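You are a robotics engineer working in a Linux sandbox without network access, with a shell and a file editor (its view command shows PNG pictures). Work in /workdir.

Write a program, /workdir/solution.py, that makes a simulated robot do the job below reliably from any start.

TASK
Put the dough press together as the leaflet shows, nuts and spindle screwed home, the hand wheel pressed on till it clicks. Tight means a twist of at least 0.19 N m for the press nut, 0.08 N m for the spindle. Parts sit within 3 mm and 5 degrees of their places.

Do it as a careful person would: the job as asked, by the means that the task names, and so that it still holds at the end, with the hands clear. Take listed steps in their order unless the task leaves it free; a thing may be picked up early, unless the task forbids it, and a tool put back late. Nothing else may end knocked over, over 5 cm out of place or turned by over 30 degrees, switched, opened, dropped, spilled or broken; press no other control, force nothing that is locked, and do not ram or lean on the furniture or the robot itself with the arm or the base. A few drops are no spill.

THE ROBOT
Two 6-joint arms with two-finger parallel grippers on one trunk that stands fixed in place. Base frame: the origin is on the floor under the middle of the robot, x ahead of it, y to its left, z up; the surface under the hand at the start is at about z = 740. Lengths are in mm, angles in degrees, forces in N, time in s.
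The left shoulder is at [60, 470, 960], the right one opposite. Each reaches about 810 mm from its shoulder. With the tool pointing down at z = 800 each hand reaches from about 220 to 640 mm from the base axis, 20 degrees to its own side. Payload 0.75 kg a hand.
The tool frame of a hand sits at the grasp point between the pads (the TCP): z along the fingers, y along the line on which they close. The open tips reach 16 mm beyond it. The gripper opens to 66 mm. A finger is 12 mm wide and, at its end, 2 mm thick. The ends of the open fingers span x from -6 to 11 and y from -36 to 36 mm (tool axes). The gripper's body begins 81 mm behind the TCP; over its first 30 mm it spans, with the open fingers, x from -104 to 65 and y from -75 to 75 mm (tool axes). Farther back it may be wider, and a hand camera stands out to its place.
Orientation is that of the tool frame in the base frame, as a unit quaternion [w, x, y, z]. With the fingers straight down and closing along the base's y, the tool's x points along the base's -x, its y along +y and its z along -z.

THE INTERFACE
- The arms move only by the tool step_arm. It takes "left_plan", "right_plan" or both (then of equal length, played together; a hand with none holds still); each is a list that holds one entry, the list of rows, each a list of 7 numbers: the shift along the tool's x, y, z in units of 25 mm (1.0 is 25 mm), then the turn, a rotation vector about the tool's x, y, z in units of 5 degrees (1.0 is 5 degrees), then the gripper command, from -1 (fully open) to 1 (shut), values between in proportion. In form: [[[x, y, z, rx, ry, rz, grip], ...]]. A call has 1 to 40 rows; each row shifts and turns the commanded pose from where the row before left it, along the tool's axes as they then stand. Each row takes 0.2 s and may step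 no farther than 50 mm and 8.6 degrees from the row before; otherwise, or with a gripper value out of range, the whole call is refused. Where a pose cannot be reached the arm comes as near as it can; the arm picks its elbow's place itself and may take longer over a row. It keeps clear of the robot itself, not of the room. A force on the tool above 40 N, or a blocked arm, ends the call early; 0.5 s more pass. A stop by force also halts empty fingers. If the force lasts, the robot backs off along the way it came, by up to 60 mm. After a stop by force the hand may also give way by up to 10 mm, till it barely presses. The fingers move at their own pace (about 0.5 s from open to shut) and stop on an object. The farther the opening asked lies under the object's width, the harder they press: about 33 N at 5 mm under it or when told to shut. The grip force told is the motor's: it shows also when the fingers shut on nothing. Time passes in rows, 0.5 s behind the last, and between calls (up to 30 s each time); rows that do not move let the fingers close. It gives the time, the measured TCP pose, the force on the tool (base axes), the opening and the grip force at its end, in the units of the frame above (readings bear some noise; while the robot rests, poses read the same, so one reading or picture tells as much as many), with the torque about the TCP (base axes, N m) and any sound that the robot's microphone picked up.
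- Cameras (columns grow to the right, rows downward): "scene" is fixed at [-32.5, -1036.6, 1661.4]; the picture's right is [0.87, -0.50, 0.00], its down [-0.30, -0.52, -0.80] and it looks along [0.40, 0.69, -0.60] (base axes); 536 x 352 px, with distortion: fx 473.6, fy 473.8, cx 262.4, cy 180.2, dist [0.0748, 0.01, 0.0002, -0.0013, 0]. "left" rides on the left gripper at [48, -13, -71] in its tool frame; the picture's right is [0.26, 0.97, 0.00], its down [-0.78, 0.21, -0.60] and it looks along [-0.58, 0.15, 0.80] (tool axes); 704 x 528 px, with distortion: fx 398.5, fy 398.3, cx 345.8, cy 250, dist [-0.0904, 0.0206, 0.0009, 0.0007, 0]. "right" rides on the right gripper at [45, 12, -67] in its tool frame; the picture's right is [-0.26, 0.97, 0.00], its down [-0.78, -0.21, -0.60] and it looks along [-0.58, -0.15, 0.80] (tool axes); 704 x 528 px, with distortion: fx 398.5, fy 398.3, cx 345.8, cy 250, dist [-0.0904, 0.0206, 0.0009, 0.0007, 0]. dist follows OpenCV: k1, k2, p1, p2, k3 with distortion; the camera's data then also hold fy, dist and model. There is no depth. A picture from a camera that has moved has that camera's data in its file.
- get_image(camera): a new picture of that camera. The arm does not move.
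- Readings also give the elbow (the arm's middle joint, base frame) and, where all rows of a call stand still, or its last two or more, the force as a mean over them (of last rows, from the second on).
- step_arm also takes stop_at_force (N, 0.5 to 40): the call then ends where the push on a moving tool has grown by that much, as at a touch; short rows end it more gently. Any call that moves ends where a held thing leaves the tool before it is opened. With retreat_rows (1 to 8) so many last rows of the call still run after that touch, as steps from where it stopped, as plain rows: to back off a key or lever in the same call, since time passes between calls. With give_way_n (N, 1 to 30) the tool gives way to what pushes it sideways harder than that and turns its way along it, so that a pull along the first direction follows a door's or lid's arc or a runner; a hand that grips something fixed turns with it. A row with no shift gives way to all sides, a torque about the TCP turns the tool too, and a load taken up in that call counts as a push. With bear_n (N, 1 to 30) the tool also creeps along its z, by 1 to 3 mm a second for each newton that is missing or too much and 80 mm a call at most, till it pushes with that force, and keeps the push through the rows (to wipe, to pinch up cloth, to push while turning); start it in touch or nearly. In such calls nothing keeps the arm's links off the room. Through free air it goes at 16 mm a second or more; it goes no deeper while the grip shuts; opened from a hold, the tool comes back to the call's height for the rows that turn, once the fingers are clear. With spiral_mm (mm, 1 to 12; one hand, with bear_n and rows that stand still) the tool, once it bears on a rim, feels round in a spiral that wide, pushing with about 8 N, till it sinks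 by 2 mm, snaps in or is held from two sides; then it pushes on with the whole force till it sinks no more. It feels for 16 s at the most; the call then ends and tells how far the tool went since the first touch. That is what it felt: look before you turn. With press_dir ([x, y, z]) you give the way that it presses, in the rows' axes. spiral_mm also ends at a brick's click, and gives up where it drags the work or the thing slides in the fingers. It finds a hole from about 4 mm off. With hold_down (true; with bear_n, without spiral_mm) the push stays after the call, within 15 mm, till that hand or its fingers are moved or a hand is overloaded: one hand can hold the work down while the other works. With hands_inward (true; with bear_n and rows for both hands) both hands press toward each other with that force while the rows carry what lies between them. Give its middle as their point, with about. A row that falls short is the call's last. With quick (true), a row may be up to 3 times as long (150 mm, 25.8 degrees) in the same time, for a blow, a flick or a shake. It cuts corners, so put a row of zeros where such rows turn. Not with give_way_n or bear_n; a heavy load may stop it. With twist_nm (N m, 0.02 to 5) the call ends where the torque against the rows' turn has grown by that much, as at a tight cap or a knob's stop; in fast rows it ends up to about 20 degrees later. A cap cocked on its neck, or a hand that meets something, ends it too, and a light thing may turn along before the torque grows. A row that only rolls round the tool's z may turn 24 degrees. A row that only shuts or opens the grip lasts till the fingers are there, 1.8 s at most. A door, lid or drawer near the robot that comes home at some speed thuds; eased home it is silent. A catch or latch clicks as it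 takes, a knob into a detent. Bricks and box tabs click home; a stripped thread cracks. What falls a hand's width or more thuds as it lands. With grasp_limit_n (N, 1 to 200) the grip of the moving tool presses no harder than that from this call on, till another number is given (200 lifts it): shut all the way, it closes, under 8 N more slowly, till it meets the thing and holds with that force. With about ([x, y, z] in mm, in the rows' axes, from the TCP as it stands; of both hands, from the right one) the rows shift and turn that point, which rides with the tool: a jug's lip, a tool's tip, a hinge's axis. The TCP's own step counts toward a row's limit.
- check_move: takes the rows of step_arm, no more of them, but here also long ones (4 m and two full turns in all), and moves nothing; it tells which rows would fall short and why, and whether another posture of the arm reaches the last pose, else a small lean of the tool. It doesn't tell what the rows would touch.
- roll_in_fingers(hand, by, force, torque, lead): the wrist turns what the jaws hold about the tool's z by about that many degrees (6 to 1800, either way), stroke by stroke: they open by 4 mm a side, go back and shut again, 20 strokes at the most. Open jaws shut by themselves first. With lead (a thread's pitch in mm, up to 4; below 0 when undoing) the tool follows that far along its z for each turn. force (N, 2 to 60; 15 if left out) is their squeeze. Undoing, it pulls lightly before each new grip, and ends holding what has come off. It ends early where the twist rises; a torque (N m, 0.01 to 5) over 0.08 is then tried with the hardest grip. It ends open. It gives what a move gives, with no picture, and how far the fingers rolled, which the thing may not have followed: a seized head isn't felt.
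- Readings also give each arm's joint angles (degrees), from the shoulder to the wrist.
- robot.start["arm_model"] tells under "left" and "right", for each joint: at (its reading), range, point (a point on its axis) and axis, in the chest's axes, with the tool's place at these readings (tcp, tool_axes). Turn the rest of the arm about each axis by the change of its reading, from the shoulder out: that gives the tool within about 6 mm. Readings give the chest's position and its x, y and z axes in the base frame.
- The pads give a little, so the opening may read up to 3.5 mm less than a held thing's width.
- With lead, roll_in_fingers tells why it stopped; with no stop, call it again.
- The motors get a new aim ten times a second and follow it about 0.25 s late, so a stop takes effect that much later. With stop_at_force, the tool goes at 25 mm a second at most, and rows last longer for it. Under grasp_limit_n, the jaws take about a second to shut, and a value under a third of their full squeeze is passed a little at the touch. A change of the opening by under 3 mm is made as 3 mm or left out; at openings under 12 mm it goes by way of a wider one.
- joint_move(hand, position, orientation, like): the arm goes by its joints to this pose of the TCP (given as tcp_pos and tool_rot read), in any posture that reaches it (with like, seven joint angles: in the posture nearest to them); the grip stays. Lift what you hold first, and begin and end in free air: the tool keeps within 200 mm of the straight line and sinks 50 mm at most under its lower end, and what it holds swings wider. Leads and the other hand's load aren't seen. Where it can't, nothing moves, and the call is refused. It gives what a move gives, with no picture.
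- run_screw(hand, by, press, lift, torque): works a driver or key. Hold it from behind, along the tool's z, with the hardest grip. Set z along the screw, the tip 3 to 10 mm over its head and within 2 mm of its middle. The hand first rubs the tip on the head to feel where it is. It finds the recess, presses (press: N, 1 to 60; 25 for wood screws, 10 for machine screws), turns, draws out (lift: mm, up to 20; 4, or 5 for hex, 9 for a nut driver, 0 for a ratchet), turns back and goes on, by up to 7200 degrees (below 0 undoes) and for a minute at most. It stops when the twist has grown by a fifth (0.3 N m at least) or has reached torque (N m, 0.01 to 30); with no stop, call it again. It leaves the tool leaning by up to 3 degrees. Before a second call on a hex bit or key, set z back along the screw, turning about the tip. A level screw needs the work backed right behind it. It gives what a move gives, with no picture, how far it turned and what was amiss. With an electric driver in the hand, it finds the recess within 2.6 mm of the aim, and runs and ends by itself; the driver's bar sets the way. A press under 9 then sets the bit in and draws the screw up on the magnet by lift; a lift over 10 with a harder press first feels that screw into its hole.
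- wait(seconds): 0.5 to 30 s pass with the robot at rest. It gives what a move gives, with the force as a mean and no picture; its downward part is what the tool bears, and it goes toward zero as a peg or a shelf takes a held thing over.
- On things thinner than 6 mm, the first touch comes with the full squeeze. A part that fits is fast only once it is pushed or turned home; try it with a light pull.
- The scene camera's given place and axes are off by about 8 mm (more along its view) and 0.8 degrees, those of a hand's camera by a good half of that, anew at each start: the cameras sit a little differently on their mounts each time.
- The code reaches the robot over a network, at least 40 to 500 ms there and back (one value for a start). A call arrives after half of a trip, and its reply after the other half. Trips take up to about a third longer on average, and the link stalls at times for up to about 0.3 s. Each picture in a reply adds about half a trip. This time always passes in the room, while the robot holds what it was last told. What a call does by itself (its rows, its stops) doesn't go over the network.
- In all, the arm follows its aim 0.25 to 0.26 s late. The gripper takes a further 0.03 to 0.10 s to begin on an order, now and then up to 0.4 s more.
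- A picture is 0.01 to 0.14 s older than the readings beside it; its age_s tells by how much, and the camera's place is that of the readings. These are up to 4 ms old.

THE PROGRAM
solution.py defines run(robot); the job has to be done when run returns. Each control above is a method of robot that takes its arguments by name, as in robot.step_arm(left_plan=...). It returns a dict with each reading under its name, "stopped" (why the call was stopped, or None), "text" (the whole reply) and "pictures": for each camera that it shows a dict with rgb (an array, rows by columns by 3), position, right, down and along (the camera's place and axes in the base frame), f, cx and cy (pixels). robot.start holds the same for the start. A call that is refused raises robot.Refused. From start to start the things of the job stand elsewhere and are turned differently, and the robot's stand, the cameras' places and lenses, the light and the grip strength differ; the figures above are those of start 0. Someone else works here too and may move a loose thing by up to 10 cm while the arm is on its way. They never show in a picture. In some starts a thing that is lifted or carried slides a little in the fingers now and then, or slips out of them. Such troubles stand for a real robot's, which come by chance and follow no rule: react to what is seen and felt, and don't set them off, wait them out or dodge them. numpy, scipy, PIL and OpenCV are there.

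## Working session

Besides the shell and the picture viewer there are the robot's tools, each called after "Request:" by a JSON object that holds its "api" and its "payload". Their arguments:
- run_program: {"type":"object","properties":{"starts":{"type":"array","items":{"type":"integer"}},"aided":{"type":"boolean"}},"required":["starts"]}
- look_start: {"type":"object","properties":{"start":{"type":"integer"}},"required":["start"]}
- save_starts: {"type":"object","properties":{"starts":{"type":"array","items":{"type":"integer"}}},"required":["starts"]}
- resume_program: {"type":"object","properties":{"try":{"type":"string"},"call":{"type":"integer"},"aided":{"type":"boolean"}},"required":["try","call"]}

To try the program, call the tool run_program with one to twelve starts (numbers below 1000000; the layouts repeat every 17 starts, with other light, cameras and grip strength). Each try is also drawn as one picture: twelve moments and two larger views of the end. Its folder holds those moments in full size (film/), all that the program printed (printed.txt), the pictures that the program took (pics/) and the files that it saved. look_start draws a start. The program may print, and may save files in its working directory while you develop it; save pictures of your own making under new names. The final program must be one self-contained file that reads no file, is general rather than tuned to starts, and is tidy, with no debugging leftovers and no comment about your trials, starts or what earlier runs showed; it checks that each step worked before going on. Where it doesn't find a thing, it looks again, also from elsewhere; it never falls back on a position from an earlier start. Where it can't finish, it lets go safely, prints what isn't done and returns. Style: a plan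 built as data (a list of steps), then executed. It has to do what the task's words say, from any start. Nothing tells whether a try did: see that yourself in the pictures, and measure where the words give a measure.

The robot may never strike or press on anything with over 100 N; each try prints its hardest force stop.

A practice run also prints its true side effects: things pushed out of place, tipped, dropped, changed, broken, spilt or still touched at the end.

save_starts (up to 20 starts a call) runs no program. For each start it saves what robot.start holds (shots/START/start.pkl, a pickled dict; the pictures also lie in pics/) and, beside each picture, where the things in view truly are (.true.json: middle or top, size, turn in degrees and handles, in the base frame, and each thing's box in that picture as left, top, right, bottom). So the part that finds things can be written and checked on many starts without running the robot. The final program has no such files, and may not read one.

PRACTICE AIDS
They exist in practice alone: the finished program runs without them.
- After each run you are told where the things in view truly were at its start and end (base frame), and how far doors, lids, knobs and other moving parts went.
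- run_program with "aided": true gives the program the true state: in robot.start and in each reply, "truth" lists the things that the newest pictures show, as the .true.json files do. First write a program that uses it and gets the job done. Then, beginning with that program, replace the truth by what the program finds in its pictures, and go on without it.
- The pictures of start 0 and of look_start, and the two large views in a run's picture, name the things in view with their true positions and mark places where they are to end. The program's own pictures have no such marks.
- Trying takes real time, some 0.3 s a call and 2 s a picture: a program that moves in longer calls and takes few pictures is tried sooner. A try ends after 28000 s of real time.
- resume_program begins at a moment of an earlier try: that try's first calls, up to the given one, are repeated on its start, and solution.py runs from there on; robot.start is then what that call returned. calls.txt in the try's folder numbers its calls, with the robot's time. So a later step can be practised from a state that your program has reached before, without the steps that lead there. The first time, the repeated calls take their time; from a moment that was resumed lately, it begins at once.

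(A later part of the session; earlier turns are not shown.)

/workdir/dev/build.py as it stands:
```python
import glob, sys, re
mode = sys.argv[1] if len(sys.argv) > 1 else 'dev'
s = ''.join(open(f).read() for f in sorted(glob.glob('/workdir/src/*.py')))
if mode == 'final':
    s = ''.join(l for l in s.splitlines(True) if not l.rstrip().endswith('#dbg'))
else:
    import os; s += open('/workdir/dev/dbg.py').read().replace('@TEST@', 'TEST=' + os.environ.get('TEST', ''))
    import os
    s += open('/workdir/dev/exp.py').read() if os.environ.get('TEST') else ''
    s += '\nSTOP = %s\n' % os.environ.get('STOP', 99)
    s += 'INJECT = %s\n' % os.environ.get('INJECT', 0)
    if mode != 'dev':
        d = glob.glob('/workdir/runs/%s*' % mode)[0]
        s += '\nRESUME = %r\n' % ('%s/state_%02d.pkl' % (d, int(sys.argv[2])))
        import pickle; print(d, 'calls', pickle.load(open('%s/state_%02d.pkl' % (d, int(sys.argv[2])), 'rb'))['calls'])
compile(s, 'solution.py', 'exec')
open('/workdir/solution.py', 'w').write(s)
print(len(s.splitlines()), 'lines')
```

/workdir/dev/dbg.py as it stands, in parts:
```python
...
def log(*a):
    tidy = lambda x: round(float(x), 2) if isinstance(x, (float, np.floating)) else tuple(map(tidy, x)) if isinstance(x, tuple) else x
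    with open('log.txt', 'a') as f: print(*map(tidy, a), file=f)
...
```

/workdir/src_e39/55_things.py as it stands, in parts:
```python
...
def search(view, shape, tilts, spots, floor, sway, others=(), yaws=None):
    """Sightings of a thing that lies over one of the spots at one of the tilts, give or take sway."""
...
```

```bash
cd /workdir; python - <<'E'
import re,glob
for d in sorted(glob.glob('runs/040_*')):
    step=None; L=open(d+'/log.txt').read().split('\n')
    for i,l in enumerate(L):
        m=re.match(r'=== STEP (\d+) (.*?) t ',l)
        if m: step=m.group(2)
        if l.startswith('  felt'):
            reg=[x for x in L[i-1:i] if 'regain' in x]
            f=re.findall(r'\[([^\]]*)\]',l)
            ent=[x for x in L[i:i+12] if x.startswith('  entered')][:1]
            nxt=[x for x in L[i:i+30] if x.startswith('  watch')][:1]
            print(d[10:],step[:9].ljust(9),(reg[0].strip()[:50] if reg else 'stop').ljust(50),'F',f[1].ljust(17),'|',(' '.join(re.search(r'\[(.*)\]',ent[0]).group(1).split()[:5]) if ent else ''),'|',(re.search(r'tcp (.*)',nxt[0]).group(1) if nxt else ''))
E
for s in 88 74; do echo "--- $s"; grep -n "TROUBLE" runs/040_start$s/log.txt | head -1 | cut -d: -f1 | while read n; do sed -n "$((n-60)),$((n))p" runs/040_start$s/log.txt | grep "OFFSET\|sunk\|felt\|regain\|entered\|watch \|askew\|TROUBLE" | cut -c1-170; done; done
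```

```text
tart65 noodle    regain [ 0.37  1.63  0.41 -0.21 -0.1   0.08]       F 3.0, -6.4, -3.5   | 6.64 3.93 4.63 0.09 -3.48 | 
tart65 ribbon    regain [-0.03  1.43  0.26 -0.12  0.26 -0.  ]       F 6.7, -9.3, -1.3   | 0.54 -2.15 2.92 -5.63 -3.74 | 
tart65 ribbon    regain [0.01 1.5  0.17 0.02 0.28 0.02]             F 7.1, -10.4, 0.0   | 0.91 0.36 1.71 0.04 -0.16 | [ -0.94 -35.05  76.78]
tart65 barrel a  regain [ 0.02  1.37  0.49 -0.09  0.01 -0.07]       F 3.3, -6.7, -1.0   | -0.7 0.25 0.89 -0.19 -0.37 | [ -2.94  31.44 154.58]
tart68 ribbon    regain [-0.01  1.6   0.1  -0.05  0.22 -0.12]       F -0.2, 1.4, -1.9   | 5.22 -2.76 3.49 -2.52 -4.28 | 
tart68 ribbon    stop                                               F 5.7, -9.3, 3.5    | 0.57 -0.93 1.85 -3.19 -1.56 | [  6.78 -46.84  99.15]
tart68 barrel a  regain [ 0.07  1.42  0.66 -0.15  0.62  0.26]       F -1.0, 0.8, -0.7   | 1.74 -0.95 3.53 2.99 5.79 | 
tart68 barrel b  regain [-0.02  1.6   0.58 -0.04  0.2  -0.05]       F -3.0, 7.4, -4.8   | 0.02 -0.33 1.05 0.57 0.68 | [  6.35  26.02 164.85]
tart68 barrel a  regain [ 0.05  1.45  0.39 -0.03  0.17 -0.09]       F -4.6, 8.7, -5.1   | -1.54 0.25 1.32 -0.34 0.59 | [ -1.96  31.49 177.57]
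tart72 noodle    regain [-0.11  1.63  0.41 -0.1  -0.03  0.12]       F 8.4, -17.7, -0.9  | 0.08 -0.7 1.17 0.19 0.97 | [  2.87  30.54 122.07]
tart72 ribbon    regain [ 0.09  1.36  0.31 -0.01  0.27 -0.19]       F -1.3, 3.5, -0.7   | -0.93 -0.52 0.28 0.21 -0. | [  0.01 -44.07  76.44]
tart72 barrel b  stop                                               F 4.2, -8.7, 2.4    | -1.16 -2.75 0.74 -0.33 0.09 | [  2.96  31.56 174.24]
tart74 noodle    regain [ 0.15  1.25  0.37 -0.1  -0.02  0.  ]       F -0.6, 1.1, -1.1   | 0.49 1.72 2.61 0.71 -0.36 | [ -0.03  32.74 122.89]
tart74 ribbon    regain [ 0.06  1.16  0.36 -0.17  0.19  0.08]       F -1.2, 2.1, -1.9   | 1.98 0.61 0.42 -0.78 -0.24 | [ -4.28 -47.63  79.42]
tart74 barrel b  regain [-0.09  1.18  0.65 -0.01 -0.14  0.06]       F 3.6, 5.1, 0.4     | 0.16 0.87 0.9 -0.36 0.19 | [ -3.68  27.71 156.47]
tart77 noodle    regain [ 0.06  1.2   0.87  0.06 -0.06 -0.1 ]       F 2.0, -3.8, -1.8   | 0.02 0.55 0.54 -1.65 0.57 | [ -1.35  30.43 120.37]
tart77 ribbon    regain [ 0.12  1.17  0.42 -0.1   0.04 -0.06]       F -1.9, 1.6, -0.4   | 0.92 -0.18 1.38 0.77 3.12 | [  1.76 -37.47  80.5 ]
tart77 barrel a  regain [-0.04  1.45  0.49 -0.03  0.12 -0.02]       F 3.0, -5.3, -2.0   | 1.13 -0.1 0.67 -0.04 0.31 | [ -3.74  33.07 157.08]
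tart77 barrel b  regain [ 0.02  1.32  0.5  -0.13  0.18  0.05]       F -4.8, 8.3, -4.3   | 0.99 1.11 0.83 0.03 0.68 | [ -5.31  32.66 155.63]
tart82 noodle    stop                                               F 7.8, -17.7, 5.3   | 0.28 -0.87 0.71 1.2 0.46 | [ -6.81  32.52 132.88]
tart82 ribbon    regain [ 0.16  1.33  0.44 -0.09  0.23 -0.19]       F 0.8, -2.6, -0.6   | 0.37 -0.89 0.02 0.32 0.09 | [ -3.32 -37.52  80.24]
tart82 barrel a  regain [ 0.11  1.47  0.36 -0.03  0.22  0.1 ]       F 6.5, -13.5, 1.2   | 0.71 0.32 1.12 0.44 1.05 | [ -6.17  32.88 159.31]
tart82 barrel b  regain [ 0.19  1.68  0.05 -0.04  0.25  0.21]       F 3.5, -7.6, -2.3   | -0.91 1.57 1.14 -0.83 0.36 | [ -1.88  26.99 157.83]
tart88 noodle    regain [ 0.31  1.73  0.02 -0.04  0.34  0.07]       F 5.3, -9.9, -2.9   | 2.44 -1.55 3.72 -5.37 -4.72 | 
tart88 noodle    stop                                               F 9.5, -16.0, 4.2   | 0.61 -1.06 2.05 -2.02 -2.8 | [ -5.82  30.31 132.05]
tart88 barrel a  regain [ 0.21  1.7   0.38 -0.04  0.15 -0.05]       F -3.1, 3.9, -4.7   | 0.47 -0.15 2.99 2.19 5.06 | [ -8.25  32.99 160.39]
tart88 barrel b  stop                                               F 3.2, -3.9, 0.7    | -0.61 -0.64 0.49 0.2 -0. | [ -2.74  35.87 171.98]
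tart95 noodle    regain [ 0.19  1.29  0.32 -0.15  0.11  0.03]       F 0.3, -1.7, -1.7   | -0.35 -0.85 1.09 1.67 -0.09 | [ -4.32  27.63 117.14]
tart95 ribbon    regain [ 0.05  0.99  0.83  0.03 -0.09 -0.04]       F -5.0, 6.3, -1.2   | 8.68 0.24 4. -0.26 -1.25 | 
tart95 ribbon    stop                                               F 7.4, -9.9, 2.7    | 1.07 -0.39 0.01 0.28 0.83 | [ -4.53 -33.96  88.64]
tart95 barrel a  regain [ 0.1   1.38  0.41 -0.1   0.01  0.01]       F -4.5, 6.3, -4.0   | -1.17 0.89 1.25 -0.93 -1.05 | [ -0.28  29.37 166.61]
tart95 barrel b  regain [ 0.03  1.47  0.37 -0.04  0.11 -0.03]       F 5.9, -10.4, -0.4  | 0.7 -0.1 0.92 0.73 0.81 | [ -5.19  34.14 159.58]
--- 88
  OFFSET [-1.13 -2.78  0.  ]
  sunk 5 [ 1.73 -2.29  4.92 -0.59 -0.68 -0.1 ] [8.3, -15.8, 10.7]
    regain [ 0.21  1.7   0.38 -0.04  0.15 -0.05] 
  felt 5 [ 5.18 -0.85  0.53 -2.08 -1.71  0.47] [-3.1, 3.9, -4.7] 
  entered True [ 0.47 -0.15  2.99  2.19  5.06  0.24]
  sunk 5 [1.46 1.45 3.19 2.   4.77 0.38] [4.1, -9.0, 2.3]
  watch barrel (0.79, 1, 1.79, 171.08) [ 4.3  -1.67  3.34  1.72  5.53  0.  ] z 69.28 tcp [ -8.25  32.99 160.39]
  askew (0.45, 1, 1.45, 151.81) [ 5.14 -2.7  -4.5   6.24 11.22  0.02]
  watch barrel (0.84, 1, 1.84, 132.21) [ 2.69 -1.21  4.13  1.73  5.79  0.  ] z 70.09 tcp [ 63.1   -0.93 176.91]
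  askew (0.87, 1, 1.87, 134.93) [ 3.49 -1.43  3.4   1.9   5.96  0.01]
  watch barrel (0.87, 1, 1.87, 152.05) [ 4.26 -0.87  3.52  1.99  5.49  0.  ] z 69.47 tcp [ 22.6  -35.58 213.37]
  askew (0.89, 1, 1.89, 152.0) [ 4.45 -1.37  2.82  2.1   5.74  0.01]
  watch barrel (0.74, 1, 1.74, 139.58) [ 2.86 -1.89  4.28  1.68  5.88  0.  ] z 70.25 tcp [ 83.61  39.25 209.58]
  askew (0.8, 1, 1.8, 137.8) [ 4.08 -1.84  2.99  1.53  5.98  0.01]
TROUBLE the barrel is not at its place
--- 74
  OFFSET [-2.48 -0.32  0.  ]
  sunk 3.6 [ 1.2  -1.34  3.56  0.01  0.47  0.07] [-4.1, 5.7, 8.6]
    regain [ 0.06  1.16  0.36 -0.17  0.19  0.08] 
  felt 3.6 [ 3.61  2.48 -0.37 -1.37  0.14  1.16] [-1.2, 2.1, -1.9] 
  entered False [ 1.98  0.61  0.42 -0.78 -0.24  1.08]
  watch ribbon die (0.62, 0.96, 1.57, 171.68) [-1.38  0.47  0.51 -0.12 -0.3   9.37] z 14.51 tcp [ -4.28 -47.63  79.42]
  askew (0.61, 0.96, 1.56, 173.13) [-1.41  0.38  0.89 -1.05 -0.23  9.4 ]
  watch ribbon die (0.72, 0.94, 1.52, 171.46) [-0.03  1.14 -0.83 -0.67 -0.09  8.79] z 13.17 tcp [ 23.2  -92.81 128.44]
  askew (0.47, 0.95, 1.3, 180.44) [-0.96  3.37  3.46 -1.38 -8.49 14.34]
  watch ribbon die (0.76, 0.45, 1.2, 169.76) [-0.45  0.91 -0.8   0.03  0.    8.99] z 13.2 tcp [ -26.75 -106.84  165.65]
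  askew (0.67, 0.43, 1.06, 176.23) [ 0.33  1.77  2.75 -3.62 -1.52  9.73]
  watch ribbon die (0.63, 0.96, 1.45, 171.17) [-0.35  0.41 -0.7  -0.41 -0.5   9.06] z 13.3 tcp [ 75.96 -88.18 156.14]
  askew (0.51, 0.96, 1.36, 173.39) [-0.67  0.42  0.12 -8.51 -3.48  9.81]
TROUBLE the ribbon die is not at its place
```

```bash
cd /workdir; cp -r src src_e41; python dev/build.py final; python dev/smoke.py 2>&1 | tail -5; grep -c '#dbg' solution.py; wc solution.py; md5sum solution.py final_e39.py; diff final_e39.py solution.py
```

```text
2298 lines
unused: []
unused methods: []
Trying to check the hand cameras: the left camera does not show the fingers
Not done: check the hand cameras; look over the left side; look over the right side; slide the stand within reach; look over the right side again; look over the left side again; lay the noodle die in the cradle; lay the ribbon die in its ring; set the barrel on the die; put the piston in the barrel; free the yoke if it is stuck; put the yoke on the studs; put its tray back if it was moved; screw the first nut home; screw the second nut home; screw the spindle home; press the hand wheel on
0
  2298  14203 113082 solution.py
0417c89ca8856dd7ec68474a8b538e4c  solution.py
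8b104854f4ba83cfadd948cc6787887f  final_e39.py
818,820c818,821
<         """Bears down and feels round for an opening."""
<         self.send([self.command] * 3, bear_n=force, spiral_mm=width, press_dir=(-self.pose[2, :3]).tolist())
<         self.forget_command()
---
>         """Bears down and feels round for an opening.  The arm is left without strain, so that it does not spring aside."""
>         if self.send([self.command] * 3, bear_n=force, spiral_mm=width, press_dir=(-self.pose[2, :3]).tolist()):
>             self.forget_command()
>             self.regain()
2059,2060c2060,2061
<     Gives its pose and by how much its middle is off."""
<     sighting = None
---
>     Gives its pose and by how much its middle is off.  One that sits askew counts as loose again."""
>     found = []
2071d2071
<             sighting = one
2073a2074,2077
>             found.append(one)
>         askew = sight_mounted(bench, view, stand, part, place, 7, 4, 12)
>         if askew.quality > part.least + 0.1 and askew.paint > 0.5:
>             found.append(askew)
2075c2079
<     part.pose = sighting and sighting.pose
---
>     part.pose = max(found, key=lambda one: one.quality).pose if found else None
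2110,2112c2114,2117
<     for name, cover in COVERED_BY.items():
<         part = bench.parts[name]
<         if part.seat is not None and bench.parts[cover].seat is None:
---
>     for names in COVERED_BY.items():
>         part, cover = (bench.parts[name] for name in names)
>         if part.seat is not None and cover.seat is None and \
>                 (cover.pose is None or norm(cover.middle[:2] - (bench.gauge.stand @ part.seat)[:2, 3]) > 45):
```

Request:
{"api": "run_program", "payload": {"starts": [96,97,98,99,100,101,102,103,104,105,106,107], "aided": false}}

```text
start 96: the program ran to its end; ended at 1059 s after 597 calls; force stops 0; side effects: none; picture: runs/041_start96/film.png
truly, at the start (base frame, mm): press stand middle [500.0, 56.0, 823.0], turned -75.0 degrees; ribbon die middle [435.0, 357.0, 752.0], turned 49.0 degrees; noodle die middle [427.0, 253.0, 752.0], turned 146.0 degrees; press barrel middle [535.0, 393.0, 773.0], turned -79.0 degrees; piston middle [584.0, 326.0, 776.0], turned -40.0 degrees; yoke middle [567.0, -256.0, 754.0], turned -89.0 degrees; press nut middle [394.0, -93.0, 747.0], turned 125.0 degrees; press nut middle [374.0, -233.0, 751.0], turned 125.0 degrees; spindle middle [497.0, -265.0, 754.0], turned 180.0 degrees; hand wheel middle [437.0, -312.0, 752.0], turned 42.0 degrees; barrel tray middle [496.0, 334.0, 747.0], turned -79.0 degrees; yoke tray middle [497.0, -257.0, 752.0], turned -89.0 degrees
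truly, at the end (base frame, mm): press stand middle [322.0, 22.0, 823.0], turned 154.0 degrees; ribbon die middle [341.0, 61.0, 762.0], turned -26.0 degrees; noodle die middle [309.0, -6.0, 803.0], turned -179.0 degrees; press barrel middle [309.0, -6.0, 835.0], turned -119.0 degrees; piston middle [310.0, -6.0, 843.0], turned -80.0 degrees; yoke middle [309.0, -5.0, 892.0], turned -25.0 degrees; press nut middle [354.0, -26.0, 901.0], turned 87.0 degrees; press nut middle [263.0, 17.0, 901.0], turned -12.0 degrees; spindle middle [309.0, -5.0, 903.0], turned -70.0 degrees; hand wheel middle [309.0, -5.0, 926.0], turned 64.0 degrees; teal t-shirt middle [466.0, 595.0, 775.0], its own corners (two of the hem, then the upper outer ends) [[532.0, 591.0, 741.0], [474.0, 590.0, 741.0], [431.0, 690.0, 741.0], [521.0, 517.0, 746.0]], the middle of its top edge [379.0, 596.0, 748.0], 19% lying open; barrel tray middle [496.0, 334.0, 747.0], turned -79.0 degrees; blue tea towel middle [490.0, -576.0, 761.0], its own corners [[480.0, -522.0, 741.0], [561.0, -671.0, 741.0], [509.0, -666.0, 757.0], [394.0, -467.0, 741.0]], 23% lying open; orange dish cloth middle [235.0, -671.0, 752.0], its own corners [[193.0, -652.0, 741.0], [156.0, -694.0, 740.0], [329.0, -769.0, 741.0], [309.0, -594.0, 741.0]], 46% lying open; yoke tray middle [497.0, -257.0, 752.0], turned -89.0 degrees
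The first nut is home, with a twist of 0.34 N m at the wrist.
The second nut is home, with a twist of 0.33 N m at the wrist.
The spindle is home, with a twist of 0.22 N m at the wrist.
The hand wheel has clicked on.
The press is put together.

start 97: the program ran to its end; ended at 1487 s after 754 calls; force stops 1, the hardest at 40 N; side effects: none; picture: runs/041_start97/film.png
truly, at the start (base frame, mm): press stand middle [609.0, 112.0, 823.0], turned -96.0 degrees; ribbon die middle [449.0, 393.0, 752.0], turned 172.0 degrees; noodle die middle [585.0, 300.0, 752.0], turned 177.0 degrees; press barrel middle [554.0, 448.0, 773.0], turned 167.0 degrees; piston middle [673.0, 284.0, 776.0], turned -169.0 degrees; yoke middle [632.0, -254.0, 754.0], turned -81.0 degrees; press nut middle [441.0, -41.0, 747.0], turned 54.0 degrees; press nut middle [325.0, -39.0, 747.0], turned -30.0 degrees; spindle middle [425.0, -281.0, 754.0], turned -76.0 degrees; hand wheel middle [551.0, -195.0, 752.0], turned -101.0 degrees
truly, at the end (base frame, mm): press stand middle [313.0, -7.0, 823.0], turned -180.0 degrees; ribbon die middle [313.0, 34.0, 762.0], turned -179.0 degrees; noodle die middle [313.0, -38.0, 803.0], turned 61.0 degrees; press barrel middle [313.0, -38.0, 835.0], turned 137.0 degrees; piston middle [313.0, -39.0, 843.0], turned 132.0 degrees; yoke middle [313.0, -37.0, 892.0], turned 0.0 degrees; press nut middle [363.0, -37.0, 901.0], turned 34.0 degrees; press nut middle [263.0, -38.0, 901.0], turned -40.0 degrees; hand wheel middle [313.0, -37.0, 926.0], turned -123.0 degrees; orange dish cloth middle [285.0, -621.0, 752.0], its own corners [[243.0, -602.0, 741.0], [205.0, -644.0, 740.0], [378.0, -719.0, 741.0], [359.0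, -544.0, 741.0]], 46% lying open; blue tea towel middle [540.0, -527.0, 761.0], its own corners [[530.0, -472.0, 741.0], [611.0, -621.0, 741.0], [559.0, -617.0, 757.0], [444.0, -417.0, 741.0]], 23% lying open; barrel tray middle [561.0, 375.0, 747.0], turned -87.0 degrees; teal t-shirt middle [516.0, 645.0, 775.0], its own corners (two of the hem, then the upper outer ends) [[582.0, 641.0, 741.0], [524.0, 640.0, 741.0], [482.0, 739.0, 741.0], [571.0, 567.0, 746.0]], the middle of its top edge [429.0, 646.0, 748.0], 19% lying open; yoke tray middle [546.0, -214.0, 752.0], turned -87.0 degrees
The first nut is home, with a twist of 0.37 N m at the wrist.
The second nut is home, with a twist of 0.33 N m at the wrist.
Trying to screw the spindle home: the spindle cannot be brought to its place in this grip
The spindle is home, with a twist of 0.23 N m at the wrist.
The hand wheel has clicked on.
The press is put together.

start 98: the program ran to its end; ended at 1931 s after 902 calls; force stops 3, the hardest at 40 N; side effects: none; picture: runs/041_start98/film.png
truly, at the start (base frame, mm): press stand middle [411.0, -28.0, 823.0], turned -68.0 degrees; ribbon die middle [450.0, 304.0, 752.0], turned 111.0 degrees; noodle die middle [488.0, 188.0, 752.0], turned -1.0 degrees; press barrel middle [595.0, 271.0, 773.0], turned -29.0 degrees; piston middle [396.0, 203.0, 776.0], turned 41.0 degrees; yoke middle [605.0, -167.0, 755.0], turned -92.0 degrees; press nut middle [412.0, -229.0, 751.0], turned -53.0 degrees; press nut middle [271.0, -241.0, 747.0], turned -91.0 degrees; spindle middle [524.0, -380.0, 754.0], turned 145.0 degrees; hand wheel middle [505.0, -303.0, 752.0], turned 113.0 degrees; yoke tray middle [516.0, -280.0, 752.0], turned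 -92.0 degrees; barrel tray middle [509.0, 231.0, 747.0], turned -89.0 degrees
truly, at the end (base frame, mm): press stand middle [296.0, 32.0, 823.0], turned 165.0 degrees; ribbon die middle [306.0, 72.0, 762.0], turned -14.0 degrees; noodle die middle [288.0, 2.0, 803.0], turned 47.0 degrees; press barrel middle [288.0, 2.0, 835.0], turned -56.0 degrees; piston middle [287.0, 2.0, 843.0], turned 13.0 degrees; yoke middle [289.0, 4.0, 892.0], turned -15.0 degrees; press nut middle [240.0, 16.0, 901.0], turned -47.0 degrees; press nut middle [336.0, -10.0, 901.0], turned -97.0 degrees; hand wheel middle [289.0, 4.0, 926.0], turned 162.0 degrees; teal t-shirt middle [466.0, 545.0, 775.0], its own corners (two of the hem, then the upper outer ends) [[532.0, 541.0, 741.0], [474.0, 540.0, 741.0], [431.0, 640.0, 741.0], [521.0, 467.0, 746.0]], the middle of its top edge [379.0, 546.0, 748.0], 19% lying open; blue tea towel middle [490.0, -626.0, 761.0], its own corners [[480.0, -572.0, 741.0], [561.0, -721.0, 741.0], [509.0, -716.0, 757.0], [394.0, -517.0, 741.0]], 23% lying open; yoke tray middle [511.0, -290.0, 752.0], turned -91.0 degrees; barrel tray middle [518.0, 231.0, 747.0], turned -87.0 degrees; orange dish cloth middle [235.0, -721.0, 752.0], its own corners [[193.0, -702.0, 741.0], [156.0, -744.0, 740.0], [329.0, -819.0, 741.0], [309.0, -644.0, 741.0]], 46% lying open
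The first nut is home, with a twist of 0.24 N m at the wrist.
The second nut is home, with a twist of 0.37 N m at the wrist.
The spindle is home, with a twist of 0.22 N m at the wrist.
The hand wheel has clicked on.
The press is put together.

start 99: the program ran to its end; ended at 1412 s after 631 calls; force stops 0; side effects: none; picture: runs/041_start99/film.png
truly, at the start (base frame, mm): press stand middle [438.0, 4.0, 823.0], turned 109.0 degrees; ribbon die middle [531.0, 311.0, 752.0], turned 63.0 degrees; noodle die middle [406.0, 183.0, 752.0], turned -43.0 degrees; press barrel middle [495.0, 174.0, 773.0], turned 153.0 degrees; piston middle [389.0, 279.0, 776.0], turned -76.0 degrees; yoke middle [587.0, -276.0, 754.0], turned 95.0 degrees; press nut middle [310.0, -201.0, 747.0], turned -153.0 degrees; press nut middle [434.0, -134.0, 747.0], turned 112.0 degrees; spindle middle [416.0, -371.0, 754.0], turned 93.0 degrees; hand wheel middle [499.0, -370.0, 752.0], turned 7.0 degrees; barrel tray middle [499.0, 272.0, 747.0], turned -77.0 degrees; yoke tray middle [510.0, -290.0, 752.0], turned -90.0 degrees
truly, at the end (base frame, mm): press stand middle [346.0, -1.0, 823.0], turned 138.0 degrees; ribbon die middle [375.0, 30.0, 762.0], turned 138.0 degrees; noodle die middle [325.0, -24.0, 803.0], turned -64.0 degrees; press barrel middle [325.0, -24.0, 835.0], turned 133.0 degrees; piston middle [325.0, -23.0, 843.0], turned -102.0 degrees; yoke middle [325.0, -23.0, 892.0], turned 137.0 degrees; press nut middle [363.0, -57.0, 901.0], turned -171.0 degrees; press nut middle [289.0, 10.0, 901.0], turned 81.0 degrees; hand wheel middle [325.0, -23.0, 926.0], turned 12.0 degrees; teal t-shirt middle [466.0, 545.0, 775.0], its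 own corners (two of the hem, then the upper outer ends) [[532.0, 541.0, 741.0], [474.0, 540.0, 741.0], [432.0, 639.0, 741.0], [521.0, 467.0, 746.0]], the middle of its top edge [379.0, 546.0, 748.0], 19% lying open; barrel tray middle [498.0, 272.0, 747.0], turned -77.0 degrees; blue tea towel middle [490.0, -627.0, 761.0], its own corners [[480.0, -572.0, 741.0], [561.0, -721.0, 741.0], [509.0, -717.0, 757.0], [394.0, -517.0, 741.0]], 23% lying open; yoke tray middle [510.0, -290.0, 752.0], turned -90.0 degrees; orange dish cloth middle [235.0, -721.0, 752.0], its own corners [[193.0, -702.0, 741.0], [155.0, -744.0, 740.0], [328.0, -819.0, 741.0], [309.0, -644.0, 741.0]], 46% lying open
Trying to lay the ribbon die in its ring: the ribbon die slipped out of the fingers
Trying to lay the ribbon die in its ring: the ribbon die slipped out of the fingers
The first nut is home, with a twist of 0.35 N m at the wrist.
The second nut is home, with a twist of 0.35 N m at the wrist.
The spindle is home, with a twist of 0.23 N m at the wrist.
The hand wheel has clicked on.
The press is put together.

start 100: the program ran to its end; ended at 1121 s after 626 calls; force stops 0; side effects: none; picture: runs/041_start100/film.png
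truly, at the start (base frame, mm): press stand middle [472.0, 122.0, 823.0], turned 32.0 degrees; ribbon die middle [489.0, 410.0, 752.0], turned 138.0 degrees; noodle die middle [539.0, 324.0, 752.0], turned -22.0 degrees; press barrel middle [585.0, 490.0, 773.0], turned -108.0 degrees; piston middle [453.0, 316.0, 776.0], turned 137.0 degrees; yoke middle [633.0, -210.0, 754.0], turned -91.0 degrees; press nut middle [440.0, -111.0, 751.0], turned -47.0 degrees; press nut middle [459.0, -30.0, 747.0], turned 110.0 degrees; spindle middle [646.0, -102.0, 754.0], turned -171.0 degrees; hand wheel middle [566.0, -282.0, 752.0], turned 174.0 degrees; barrel tray middle [552.0, 396.0, 747.0], turned -85.0 degrees; yoke tray middle [563.0, -209.0, 752.0], turned -91.0 degrees; teal t-shirt middle [516.0, 645.0, 775.0], its own corners (two of the hem, then the upper outer ends) [[582.0, 641.0, 741.0], [524.0, 640.0, 741.0], [482.0, 739.0, 741.0], [571.0, 567.0, 746.0]], the middle of its top edge [429.0, 646.0, 748.0], 19% lying open
truly, at the end (base frame, mm): press stand middle [303.0, -26.0, 823.0], turned 89.0 degrees; ribbon die middle [345.0, -28.0, 762.0], turned 89.0 degrees; noodle die middle [273.0, -27.0, 803.0], turned -71.0 degrees; press barrel middle [273.0, -27.0, 835.0], turned -168.0 degrees; piston middle [273.0, -27.0, 843.0], turned 90.0 degrees; yoke middle [273.0, -26.0, 892.0], turned -91.0 degrees; press nut middle [274.0, 24.0, 901.0], turned 6.0 degrees; press nut middle [272.0, -76.0, 901.0], turned 105.0 degrees; spindle middle [273.0, -26.0, 903.0], turned -165.0 degrees; hand wheel middle [273.0, -26.0, 926.0], turned -154.0 degrees; orange dish cloth middle [285.0, -621.0, 752.0], its own corners [[243.0, -602.0, 741.0], [205.0, -644.0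, 740.0], [378.0, -719.0, 741.0], [359.0, -544.0, 741.0]], 46% lying open; blue tea towel middle [540.0, -527.0, 761.0], its own corners [[530.0, -472.0, 741.0], [611.0, -621.0, 741.0], [559.0, -617.0, 757.0], [444.0, -417.0, 741.0]], 23% lying open; barrel tray middle [552.0, 396.0, 747.0], turned -85.0 degrees; teal t-shirt middle [516.0, 645.0, 775.0], its own corners (two of the hem, then the upper outer ends) [[582.0, 641.0, 741.0], [524.0, 640.0, 741.0], [482.0, 739.0, 741.0], [571.0, 567.0, 746.0]], the middle of its top edge [429.0, 646.0, 748.0], 19% lying open; yoke tray middle [563.0, -208.0, 752.0], turned -91.0 degrees
The first nut is home, with a twist of 0.36 N m at the wrist.
The second nut is home, with a twist of 0.32 N m at the wrist.
The spindle is home, with a twist of 0.22 N m at the wrist.
The hand wheel has clicked on.
The press is put together.

start 101: the program ran to its end; ended at 1158 s after 617 calls; force stops 1, the hardest at 40 N; side effects: none; picture: runs/041_start101/film.png
truly, at the start (base frame, mm): press stand middle [566.0, -25.0, 823.0], turned -91.0 degrees; ribbon die middle [485.0, 324.0, 752.0], turned -150.0 degrees; noodle die middle [480.0, 214.0, 752.0], turned -84.0 degrees; press barrel middle [622.0, 314.0, 773.0], turned -118.0 degrees; piston middle [622.0, 222.0, 776.0], turned -14.0 degrees; yoke middle [636.0, -361.0, 754.0], turned -122.0 degrees; press nut middle [396.0, -228.0, 747.0], turned -75.0 degrees; press nut middle [459.0, -133.0, 747.0], turned 15.0 degrees; spindle middle [586.0, -206.0, 754.0], turned 1.0 degrees; hand wheel middle [458.0, -392.0, 752.0], turned -136.0 degrees; yoke tray middle [551.0, -314.0, 752.0], turned -91.0 degrees; barrel tray middle [544.0, 281.0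, 747.0], turned -84.0 degrees
truly, at the end (base frame, mm): press stand middle [361.0, 21.0, 823.0], turned 148.0 degrees; ribbon die middle [384.0, 56.0, 762.0], turned 148.0 degrees; noodle die middle [345.0, -3.0, 803.0], turned -57.0 degrees; press barrel middle [345.0, -3.0, 835.0], turned -165.0 degrees; piston middle [344.0, -4.0, 843.0], turned -48.0 degrees; yoke middle [346.0, -4.0, 892.0], turned -32.0 degrees; press nut middle [303.0, 22.0, 901.0], turned -58.0 degrees; press nut middle [388.0, -31.0, 901.0], turned -4.0 degrees; spindle middle [346.0, -4.0, 903.0], turned 150.0 degrees; hand wheel middle [346.0, -4.0, 926.0], turned -125.0 degrees; teal t-shirt middle [516.0, 545.0, 775.0], its own corners (two of the hem, then the upper outer ends) [[582.0, 541.0, 741.0], [524.0, 540.0, 741.0], [482.0, 639.0, 741.0], [571.0, 467.0, 746.0]], the middle of its top edge [429.0, 546.0, 748.0], 19% lying open; yoke tray middle [551.0, -314.0, 752.0], turned -91.0 degrees; blue tea towel middle [540.0, -627.0, 761.0], its own corners [[530.0, -572.0, 741.0], [611.0, -721.0, 741.0], [559.0, -717.0, 757.0], [444.0, -517.0, 741.0]], 23% lying open; barrel tray middle [544.0, 281.0, 747.0], turned -84.0 degrees; orange dish cloth middle [285.0, -721.0, 752.0], its own corners [[243.0, -702.0, 741.0], [205.0, -744.0, 740.0], [378.0, -819.0, 741.0], [359.0, -644.0, 741.0]], 46% lying open
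Trying to slide the stand within reach: the second nut slipped out of the fingers
The first nut is home, with a twist of 0.42 N m at the wrist.
The second nut is home, with a twist of 0.34 N m at the wrist.
The spindle is home, with a twist of 0.25 N m at the wrist.
The hand wheel has clicked on.
The press is put together.

start 102: the program ran to its end; ended at 1162 s after 604 calls; force stops 0; side effects: none; picture: runs/041_start102/film.png
truly, at the start (base frame, mm): press stand middle [506.0, -119.0, 823.0], turned -80.0 degrees; ribbon die middle [588.0, 91.0, 752.0], turned 26.0 degrees; noodle die middle [490.0, 117.0, 752.0], turned 48.0 degrees; press barrel middle [580.0, 191.0, 773.0], turned -80.0 degrees; piston middle [527.0, 284.0, 776.0], turned 67.0 degrees; yoke middle [628.0, -445.0, 754.0], turned 92.0 degrees; press nut middle [440.0, -369.0, 751.0], turned 23.0 degrees; press nut middle [450.0, -246.0, 747.0], turned -75.0 degrees; spindle middle [541.0, -305.0, 754.0], turned 165.0 degrees; hand wheel middle [542.0, -478.0, 752.0], turned -48.0 degrees; yoke tray middle [521.0, -402.0, 752.0], turned -88.0 degrees; barrel tray middle [521.0, 187.0, 747.0], turned -92.0 degrees
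truly, at the end (base frame, mm): press stand middle [320.0, -33.0, 823.0], turned -31.0 degrees; ribbon die middle [299.0, -70.0, 762.0], turned -30.0 degrees; noodle die middle [335.0, -7.0, 803.0], turned 93.0 degrees; press barrel middle [335.0, -7.0, 835.0], turned -66.0 degrees; piston middle [335.0, -7.0, 843.0], turned 21.0 degrees; yoke middle [336.0, -7.0, 892.0], turned 149.0 degrees; press nut middle [378.0, -33.0, 901.0], turned 51.0 degrees; press nut middle [293.0, 18.0, 901.0], turned -80.0 degrees; spindle middle [336.0, -7.0, 903.0], turned -46.0 degrees; hand wheel middle [336.0, -7.0, 926.0], turned -18.0 degrees; teal t-shirt middle [466.0, 445.0, 775.0], its own corners (two of the hem, then the upper outer ends) [[532.0, 441.0, 741.0], [474.0, 440.0, 741.0], [431.0, 540.0, 741.0], [521.0, 367.0, 746.0]], the middle of its top edge [379.0, 446.0, 748.0], 19% lying open; yoke tray middle [521.0, -401.0, 752.0], turned -88.0 degrees; barrel tray middle [521.0, 187.0, 747.0], turned -92.0 degrees; blue tea towel middle [490.0, -726.0, 761.0], its own corners [[480.0, -672.0, 741.0], [561.0, -821.0, 741.0], [509.0, -816.0, 757.0], [394.0, -617.0, 741.0]], 23% lying open; pink t-shirt middle [684.0, 454.0, 774.0], its own corners (two of the hem, then the upper outer ends) [[705.0, 500.0, 741.0], [701.0, 434.0, 741.0], [711.0, 365.0, 741.0], [649.0, 525.0, 741.0]], the middle of its top edge [692.0, 417.0, 796.0], 18% lying open
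The first nut is home, with a twist of 0.34 N m at the wrist.
The second nut is home, with a twist of 0.33 N m at the wrist.
The spindle is home, with a twist of 0.24 N m at the wrist.
The hand wheel has clicked on.
The press is put together.

start 103: the program ran to its end; ended at 1202 s after 601 calls; force stops 0; side effects: none; picture: runs/041_start103/film.png
truly, at the start (base frame, mm): press stand middle [557.0, -123.0, 823.0], turned -170.0 degrees; ribbon die middle [484.0, 176.0, 752.0], turned -179.0 degrees; noodle die middle [455.0, 79.0, 752.0], turned 140.0 degrees; press barrel middle [576.0, 197.0, 773.0], turned -31.0 degrees; piston middle [480.0, 242.0, 776.0], turned 71.0 degrees; yoke middle [629.0, -451.0, 754.0], turned 165.0 degrees; press nut middle [488.0, -371.0, 751.0], turned 66.0 degrees; press nut middle [482.0, -244.0, 747.0], turned 178.0 degrees; spindle middle [572.0, -387.0, 754.0], turned -128.0 degrees; hand wheel middle [489.0, -462.0, 752.0], turned -163.0 degrees; yoke tray middle [560.0, -385.0, 752.0], turned -91.0 degrees; barrel tray middle [555.0, 157.0, 747.0], turned -90.0 degrees
truly, at the end (base frame, mm): press stand middle [310.0, -14.0, 823.0], turned 104.0 degrees; ribbon die middle [351.0, -3.0, 762.0], turned -78.0 degrees; noodle die middle [281.0, -21.0, 803.0], turned 124.0 degrees; press barrel middle [281.0, -21.0, 835.0], turned -66.0 degrees; piston middle [281.0, -21.0, 843.0], turned 40.0 degrees; yoke middle [282.0, -20.0, 892.0], turned -77.0 degrees; press nut middle [269.0, 28.0, 901.0], turned 104.0 degrees; press nut middle [293.0, -69.0, 901.0], turned -77.0 degrees; spindle middle [282.0, -20.0, 903.0], turned -166.0 degrees; hand wheel middle [282.0, -20.0, 926.0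], turned -154.0 degrees; teal t-shirt middle [516.0, 445.0, 775.0], its own corners (two of the hem, then the upper outer ends) [[582.0, 441.0, 741.0], [524.0, 440.0, 741.0], [482.0, 539.0, 741.0], [571.0, 367.0, 746.0]], the middle of its top edge [429.0, 446.0, 748.0], 19% lying open; yoke tray middle [560.0, -385.0, 752.0], turned -91.0 degrees
The first nut is home, with a twist of 0.32 N m at the wrist.
The second nut is home, with a twist of 0.33 N m at the wrist.
The spindle is home, with a twist of 0.24 N m at the wrist.
The hand wheel has clicked on.
The press is put together.

start 104: the program ran to its end; ended at 1055 s after 583 calls; force stops 0; side effects: none; picture: runs/041_start104/film.png
truly, at the start (base frame, mm): press stand middle [490.0, -42.0, 823.0], turned -115.0 degrees; ribbon die middle [441.0, 245.0, 752.0], turned 154.0 degrees; noodle die middle [447.0, 161.0, 752.0], turned -69.0 degrees; press barrel middle [537.0, 315.0, 773.0], turned 99.0 degrees; piston middle [448.0, 320.0, 776.0], turned -99.0 degrees; yoke middle [644.0, -286.0, 754.0], turned -101.0 degrees; press nut middle [431.0, -275.0, 751.0], turned -120.0 degrees; press nut middle [441.0, -352.0, 751.0], turned 1.0 degrees; spindle middle [479.0, -405.0, 754.0], turned 114.0 degrees; hand wheel middle [541.0, -372.0, 752.0], turned -150.0 degrees; yoke tray middle [539.0, -320.0, 752.0], turned -87.0 degrees; barrel tray middle [546.0, 219.0, 747.0], turned -92.0 degrees
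truly, at the end (base frame, mm): press stand middle [338.0, 2.0, 823.0], turned 127.0 degrees; ribbon die middle [371.0, 27.0, 762.0], turned 126.0 degrees; noodle die middle [314.0, -16.0, 803.0], turned -60.0 degrees; press barrel middle [314.0, -15.0, 835.0], turned 60.0 degrees; piston middle [314.0, -15.0, 843.0], turned -152.0 degrees; yoke middle [314.0, -15.0, 892.0], turned -53.0 degrees; press nut middle [284.0, 24.0, 901.0], turned -109.0 degrees; press nut middle [344.0, -56.0, 901.0], turned 2.0 degrees; spindle middle [314.0, -15.0, 903.0], turned -144.0 degrees; hand wheel middle [314.0, -15.0, 926.0], turned -116.0 degrees; teal t-shirt middle [516.0, 495.0, 775.0], its own corners (two of the hem, then the upper outer ends) [[582.0, 491.0, 741.0], [524.0, 490.0, 741.0], [482.0, 589.0, 741.0], [571.0, 417.0, 746.0]], the middle of its top edge [429.0, 496.0, 748.0], 19% lying open; yoke tray middle [539.0, -320.0, 752.0], turned -87.0 degrees; barrel tray middle [546.0, 219.0, 747.0], turned -92.0 degrees; blue tea towel middle [540.0, -677.0, 761.0], its own corners [[530.0, -622.0, 741.0], [611.0, -771.0, 741.0], [559.0, -767.0, 757.0], [444.0, -567.0, 741.0]], 23% lying open; orange dish cloth middle [285.0, -771.0, 752.0], its own corners [[243.0, -752.0, 741.0], [205.0, -794.0, 740.0], [378.0, -869.0, 741.0], [359.0, -694.0, 741.0]], 46% lying open
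The first nut is home, with a twist of 0.34 N m at the wrist.
The second nut is home, with a twist of 0.32 N m at the wrist.
The spindle is home, with a twist of 0.25 N m at the wrist.
The hand wheel has clicked on.
The press is put together.

start 105: the program ran to its end; ended at 1172 s after 645 calls; force stops 1, the hardest at 40 N; side effects: none; picture: runs/041_start105/film.png
truly, at the start (base frame, mm): press stand middle [591.0, -8.0, 823.0], turned -129.0 degrees; ribbon die middle [463.0, 281.0, 752.0], turned -132.0 degrees; noodle die middle [473.0, 200.0, 752.0], turned -178.0 degrees; press barrel middle [542.0, 173.0, 773.0], turned -1.0 degrees; piston middle [670.0, 205.0, 776.0], turned -177.0 degrees; yoke middle [629.0, -268.0, 754.0], turned -124.0 degrees; press nut middle [467.0, -291.0, 751.0], turned 180.0 degrees; press nut middle [303.0, -198.0, 747.0], turned -73.0 degrees; spindle middle [530.0, -247.0, 754.0], turned 126.0 degrees; hand wheel middle [503.0, -368.0, 752.0], turned -135.0 degrees; barrel tray middle [560.0, 260.0, 747.0], turned -88.0 degrees; yoke tray middle [560.0, -290.0, 752.0], turned -90.0 degrees
truly, at the end (base frame, mm): press stand middle [335.0, 17.0, 823.0], turned 141.0 degrees; ribbon die middle [362.0, 49.0, 762.0], turned 142.0 degrees; press barrel middle [317.0, -6.0, 835.0], turned -40.0 degrees; piston middle [317.0, -5.0, 843.0], turned 161.0 degrees; yoke middle [316.0, -7.0, 892.0], turned -39.0 degrees; press nut middle [277.0, 24.0, 901.0], turned -179.0 degrees; press nut middle [355.0, -38.0, 901.0], turned -86.0 degrees; spindle middle [316.0, -7.0, 903.0], turned -18.0 degrees; hand wheel middle [316.0, -7.0, 926.0], turned -117.0 degrees; teal t-shirt middle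 [516.0, 545.0, 775.0], its own corners (two of the hem, then the upper outer ends) [[582.0, 541.0, 741.0], [524.0, 540.0, 741.0], [482.0, 639.0, 741.0], [571.0, 467.0, 746.0]], the middle of its top edge [429.0, 546.0, 748.0], 19% lying open; blue tea towel middle [540.0, -627.0, 761.0], its own corners [[530.0, -572.0, 741.0], [611.0, -721.0, 741.0], [559.0, -717.0, 757.0], [444.0, -517.0, 741.0]], 23% lying open; yoke tray middle [560.0, -291.0, 752.0], turned -90.0 degrees; orange dish cloth middle [285.0, -721.0, 752.0], its own corners [[243.0, -702.0, 741.0], [205.0, -744.0, 740.0], [378.0, -819.0, 741.0], [359.0, -644.0, 741.0]], 46% lying open; barrel tray middle [560.0, 260.0, 747.0], turned -88.0 degrees
The first nut is home, with a twist of 0.32 N m at the wrist.
The second nut is home, with a twist of 0.33 N m at the wrist.
Trying to screw the spindle home: the spindle slipped out of the fingers
Trying to screw the spindle home: the spindle slipped out of the fingers
The spindle is home, with a twist of 0.22 N m at the wrist.
The hand wheel has clicked on.
The press is put together.

start 106: the program ran to its end; ended at 1483 s after 703 calls; force stops 1, the hardest at 40 N; side effects: none; picture: runs/041_start106/film.png
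truly, at the start (base frame, mm): press stand middle [511.0, -8.0, 823.0], turned -15.0 degrees; ribbon die middle [499.0, 382.0, 752.0], turned 41.0 degrees; noodle die middle [505.0, 223.0, 752.0], turned -23.0 degrees; press barrel middle [581.0, 363.0, 773.0], turned -107.0 degrees; piston middle [653.0, 230.0, 776.0], turned 73.0 degrees; yoke middle [668.0, -264.0, 754.0], turned -104.0 degrees; press nut middle [370.0, -221.0, 747.0], turned -29.0 degrees; press nut middle [480.0, -209.0, 751.0], turned 21.0 degrees; spindle middle [592.0, -266.0, 754.0], turned -35.0 degrees; hand wheel middle [493.0, -356.0, 752.0], turned 98.0 degrees; barrel tray middle [553.0, 287.0, 747.0], turned -90.0 degrees
truly, at the end (base frame, mm): press stand middle [309.0, -41.0, 823.0], turned -17.0 degrees; ribbon die middle [297.0, -80.0, 762.0], turned -17.0 degrees; noodle die middle [318.0, -13.0, 803.0], turned 20.0 degrees; press barrel middle [318.0, -13.0, 835.0], turned -141.0 degrees; piston middle [319.0, -13.0, 843.0], turned 11.0 degrees; yoke middle [318.0, -12.0, 892.0], turned -17.0 degrees; press nut middle [270.0, 2.0, 901.0], turned -20.0 degrees; press nut middle [366.0, -28.0, 901.0], turned 22.0 degrees; spindle middle [318.0, -12.0, 903.0], turned -92.0 degrees; hand wheel middle [318.0, -12.0, 926.0], turned 160.0 degrees; teal t-shirt middle [516.0, 545.0, 775.0], its own corners (two of the hem, then the upper outer ends) [[582.0, 541.0, 741.0], [524.0, 540.0, 741.0], [482.0, 639.0, 741.0], [571.0, 467.0, 746.0]], the middle of its top edge [429.0, 546.0, 748.0], 19% lying open; blue tea towel middle [540.0, -627.0, 761.0], its own corners [[530.0, -572.0, 741.0], [611.0, -721.0, 741.0], [559.0, -717.0, 757.0], [444.0, -517.0, 741.0]], 23% lying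 open; barrel tray middle [553.0, 287.0, 747.0], turned -90.0 degrees; orange dish cloth middle [285.0, -721.0, 752.0], its own corners [[243.0, -702.0, 741.0], [205.0, -744.0, 740.0], [378.0, -819.0, 741.0], [359.0, -644.0, 741.0]], 46% lying open; yoke tray middle [570.0, -279.0, 752.0], turned -88.0 degrees
Trying to lay the ribbon die in its ring: the ribbon die is not at its place
Trying to screw the first nut home: the first nut slipped out of the fingers
The first nut is home, with a twist of 0.30 N m at the wrist.
The second nut is home, with a twist of 0.29 N m at the wrist.
The spindle is home, with a twist of 0.23 N m at the wrist.
The hand wheel has clicked on.
The press is put together.

start 107: the program ran to its end; ended at 956 s after 564 calls; force stops 0; side effects: none; picture: runs/041_start107/film.png
truly, at the start (base frame, mm): press stand middle [521.0, -73.0, 823.0], turned 84.0 degrees; ribbon die middle [396.0, 276.0, 752.0], turned -12.0 degrees; noodle die middle [457.0, 144.0, 752.0], turned 31.0 degrees; press barrel middle [536.0, 306.0, 773.0], turned 70.0 degrees; piston middle [585.0, 207.0, 776.0], turned 109.0 degrees; yoke middle [602.0, -358.0, 754.0], turned 74.0 degrees; press nut middle [311.0, -209.0, 747.0], turned 116.0 degrees; press nut middle [417.0, -366.0, 751.0], turned 0.0 degrees; spindle middle [458.0, -237.0, 754.0], turned -149.0 degrees; hand wheel middle [513.0, -360.0, 752.0], turned 62.0 degrees; barrel tray middle [494.0, 222.0, 747.0], turned -86.0 degrees
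truly, at the end (base frame, mm): press stand middle [319.0, -17.0, 823.0], turned 124.0 degrees; ribbon die middle [355.0, 6.0, 762.0], turned -55.0 degrees; noodle die middle [295.0, -34.0, 803.0], turned 50.0 degrees; press barrel middle [295.0, -34.0, 835.0], turned 28.0 degrees; piston middle [296.0, -34.0, 843.0], turned 83.0 degrees; yoke middle [294.0, -33.0, 892.0], turned 123.0 degrees; press nut middle [323.0, -75.0, 901.0], turned 116.0 degrees; press nut middle [267.0, 8.0, 901.0], turned 23.0 degrees; spindle middle [294.0, -33.0, 903.0], turned 131.0 degrees; hand wheel middle [294.0, -33.0, 926.0], turned 105.0 degrees; teal t-shirt middle [466.0, 495.0, 775.0], its own corners (two of the hem, then the upper outer ends) [[532.0, 491.0, 741.0], [474.0, 490.0, 741.0], [432.0, 589.0, 741.0], [521.0, 417.0, 746.0]], the middle of its top edge [379.0, 496.0, 748.0], 19% lying open; yoke tray middle [512.0, -343.0, 752.0], turned -90.0 degrees; barrel tray middle [494.0, 222.0, 747.0], turned -86.0 degrees; blue tea towel middle [490.0, -677.0, 761.0], its own corners [[480.0, -622.0, 741.0], [561.0, -771.0, 741.0], [509.0, -767.0, 757.0], [394.0, -567.0, 741.0]], 23% lying open; orange dish cloth middle [235.0, -771.0, 752.0], its own corners [[193.0, -752.0, 741.0], [155.0, -794.0, 740.0], [328.0, -869.0, 741.0], [309.0, -694.0, 741.0]], 46% lying open
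The first nut is home, with a twist of 0.34 N m at the wrist.
The second nut is home, with a twist of 0.34 N m at the wrist.
The spindle is home, with a twist of 0.19 N m at the wrist.
The hand wheel has clicked on.
The press is put together.
```

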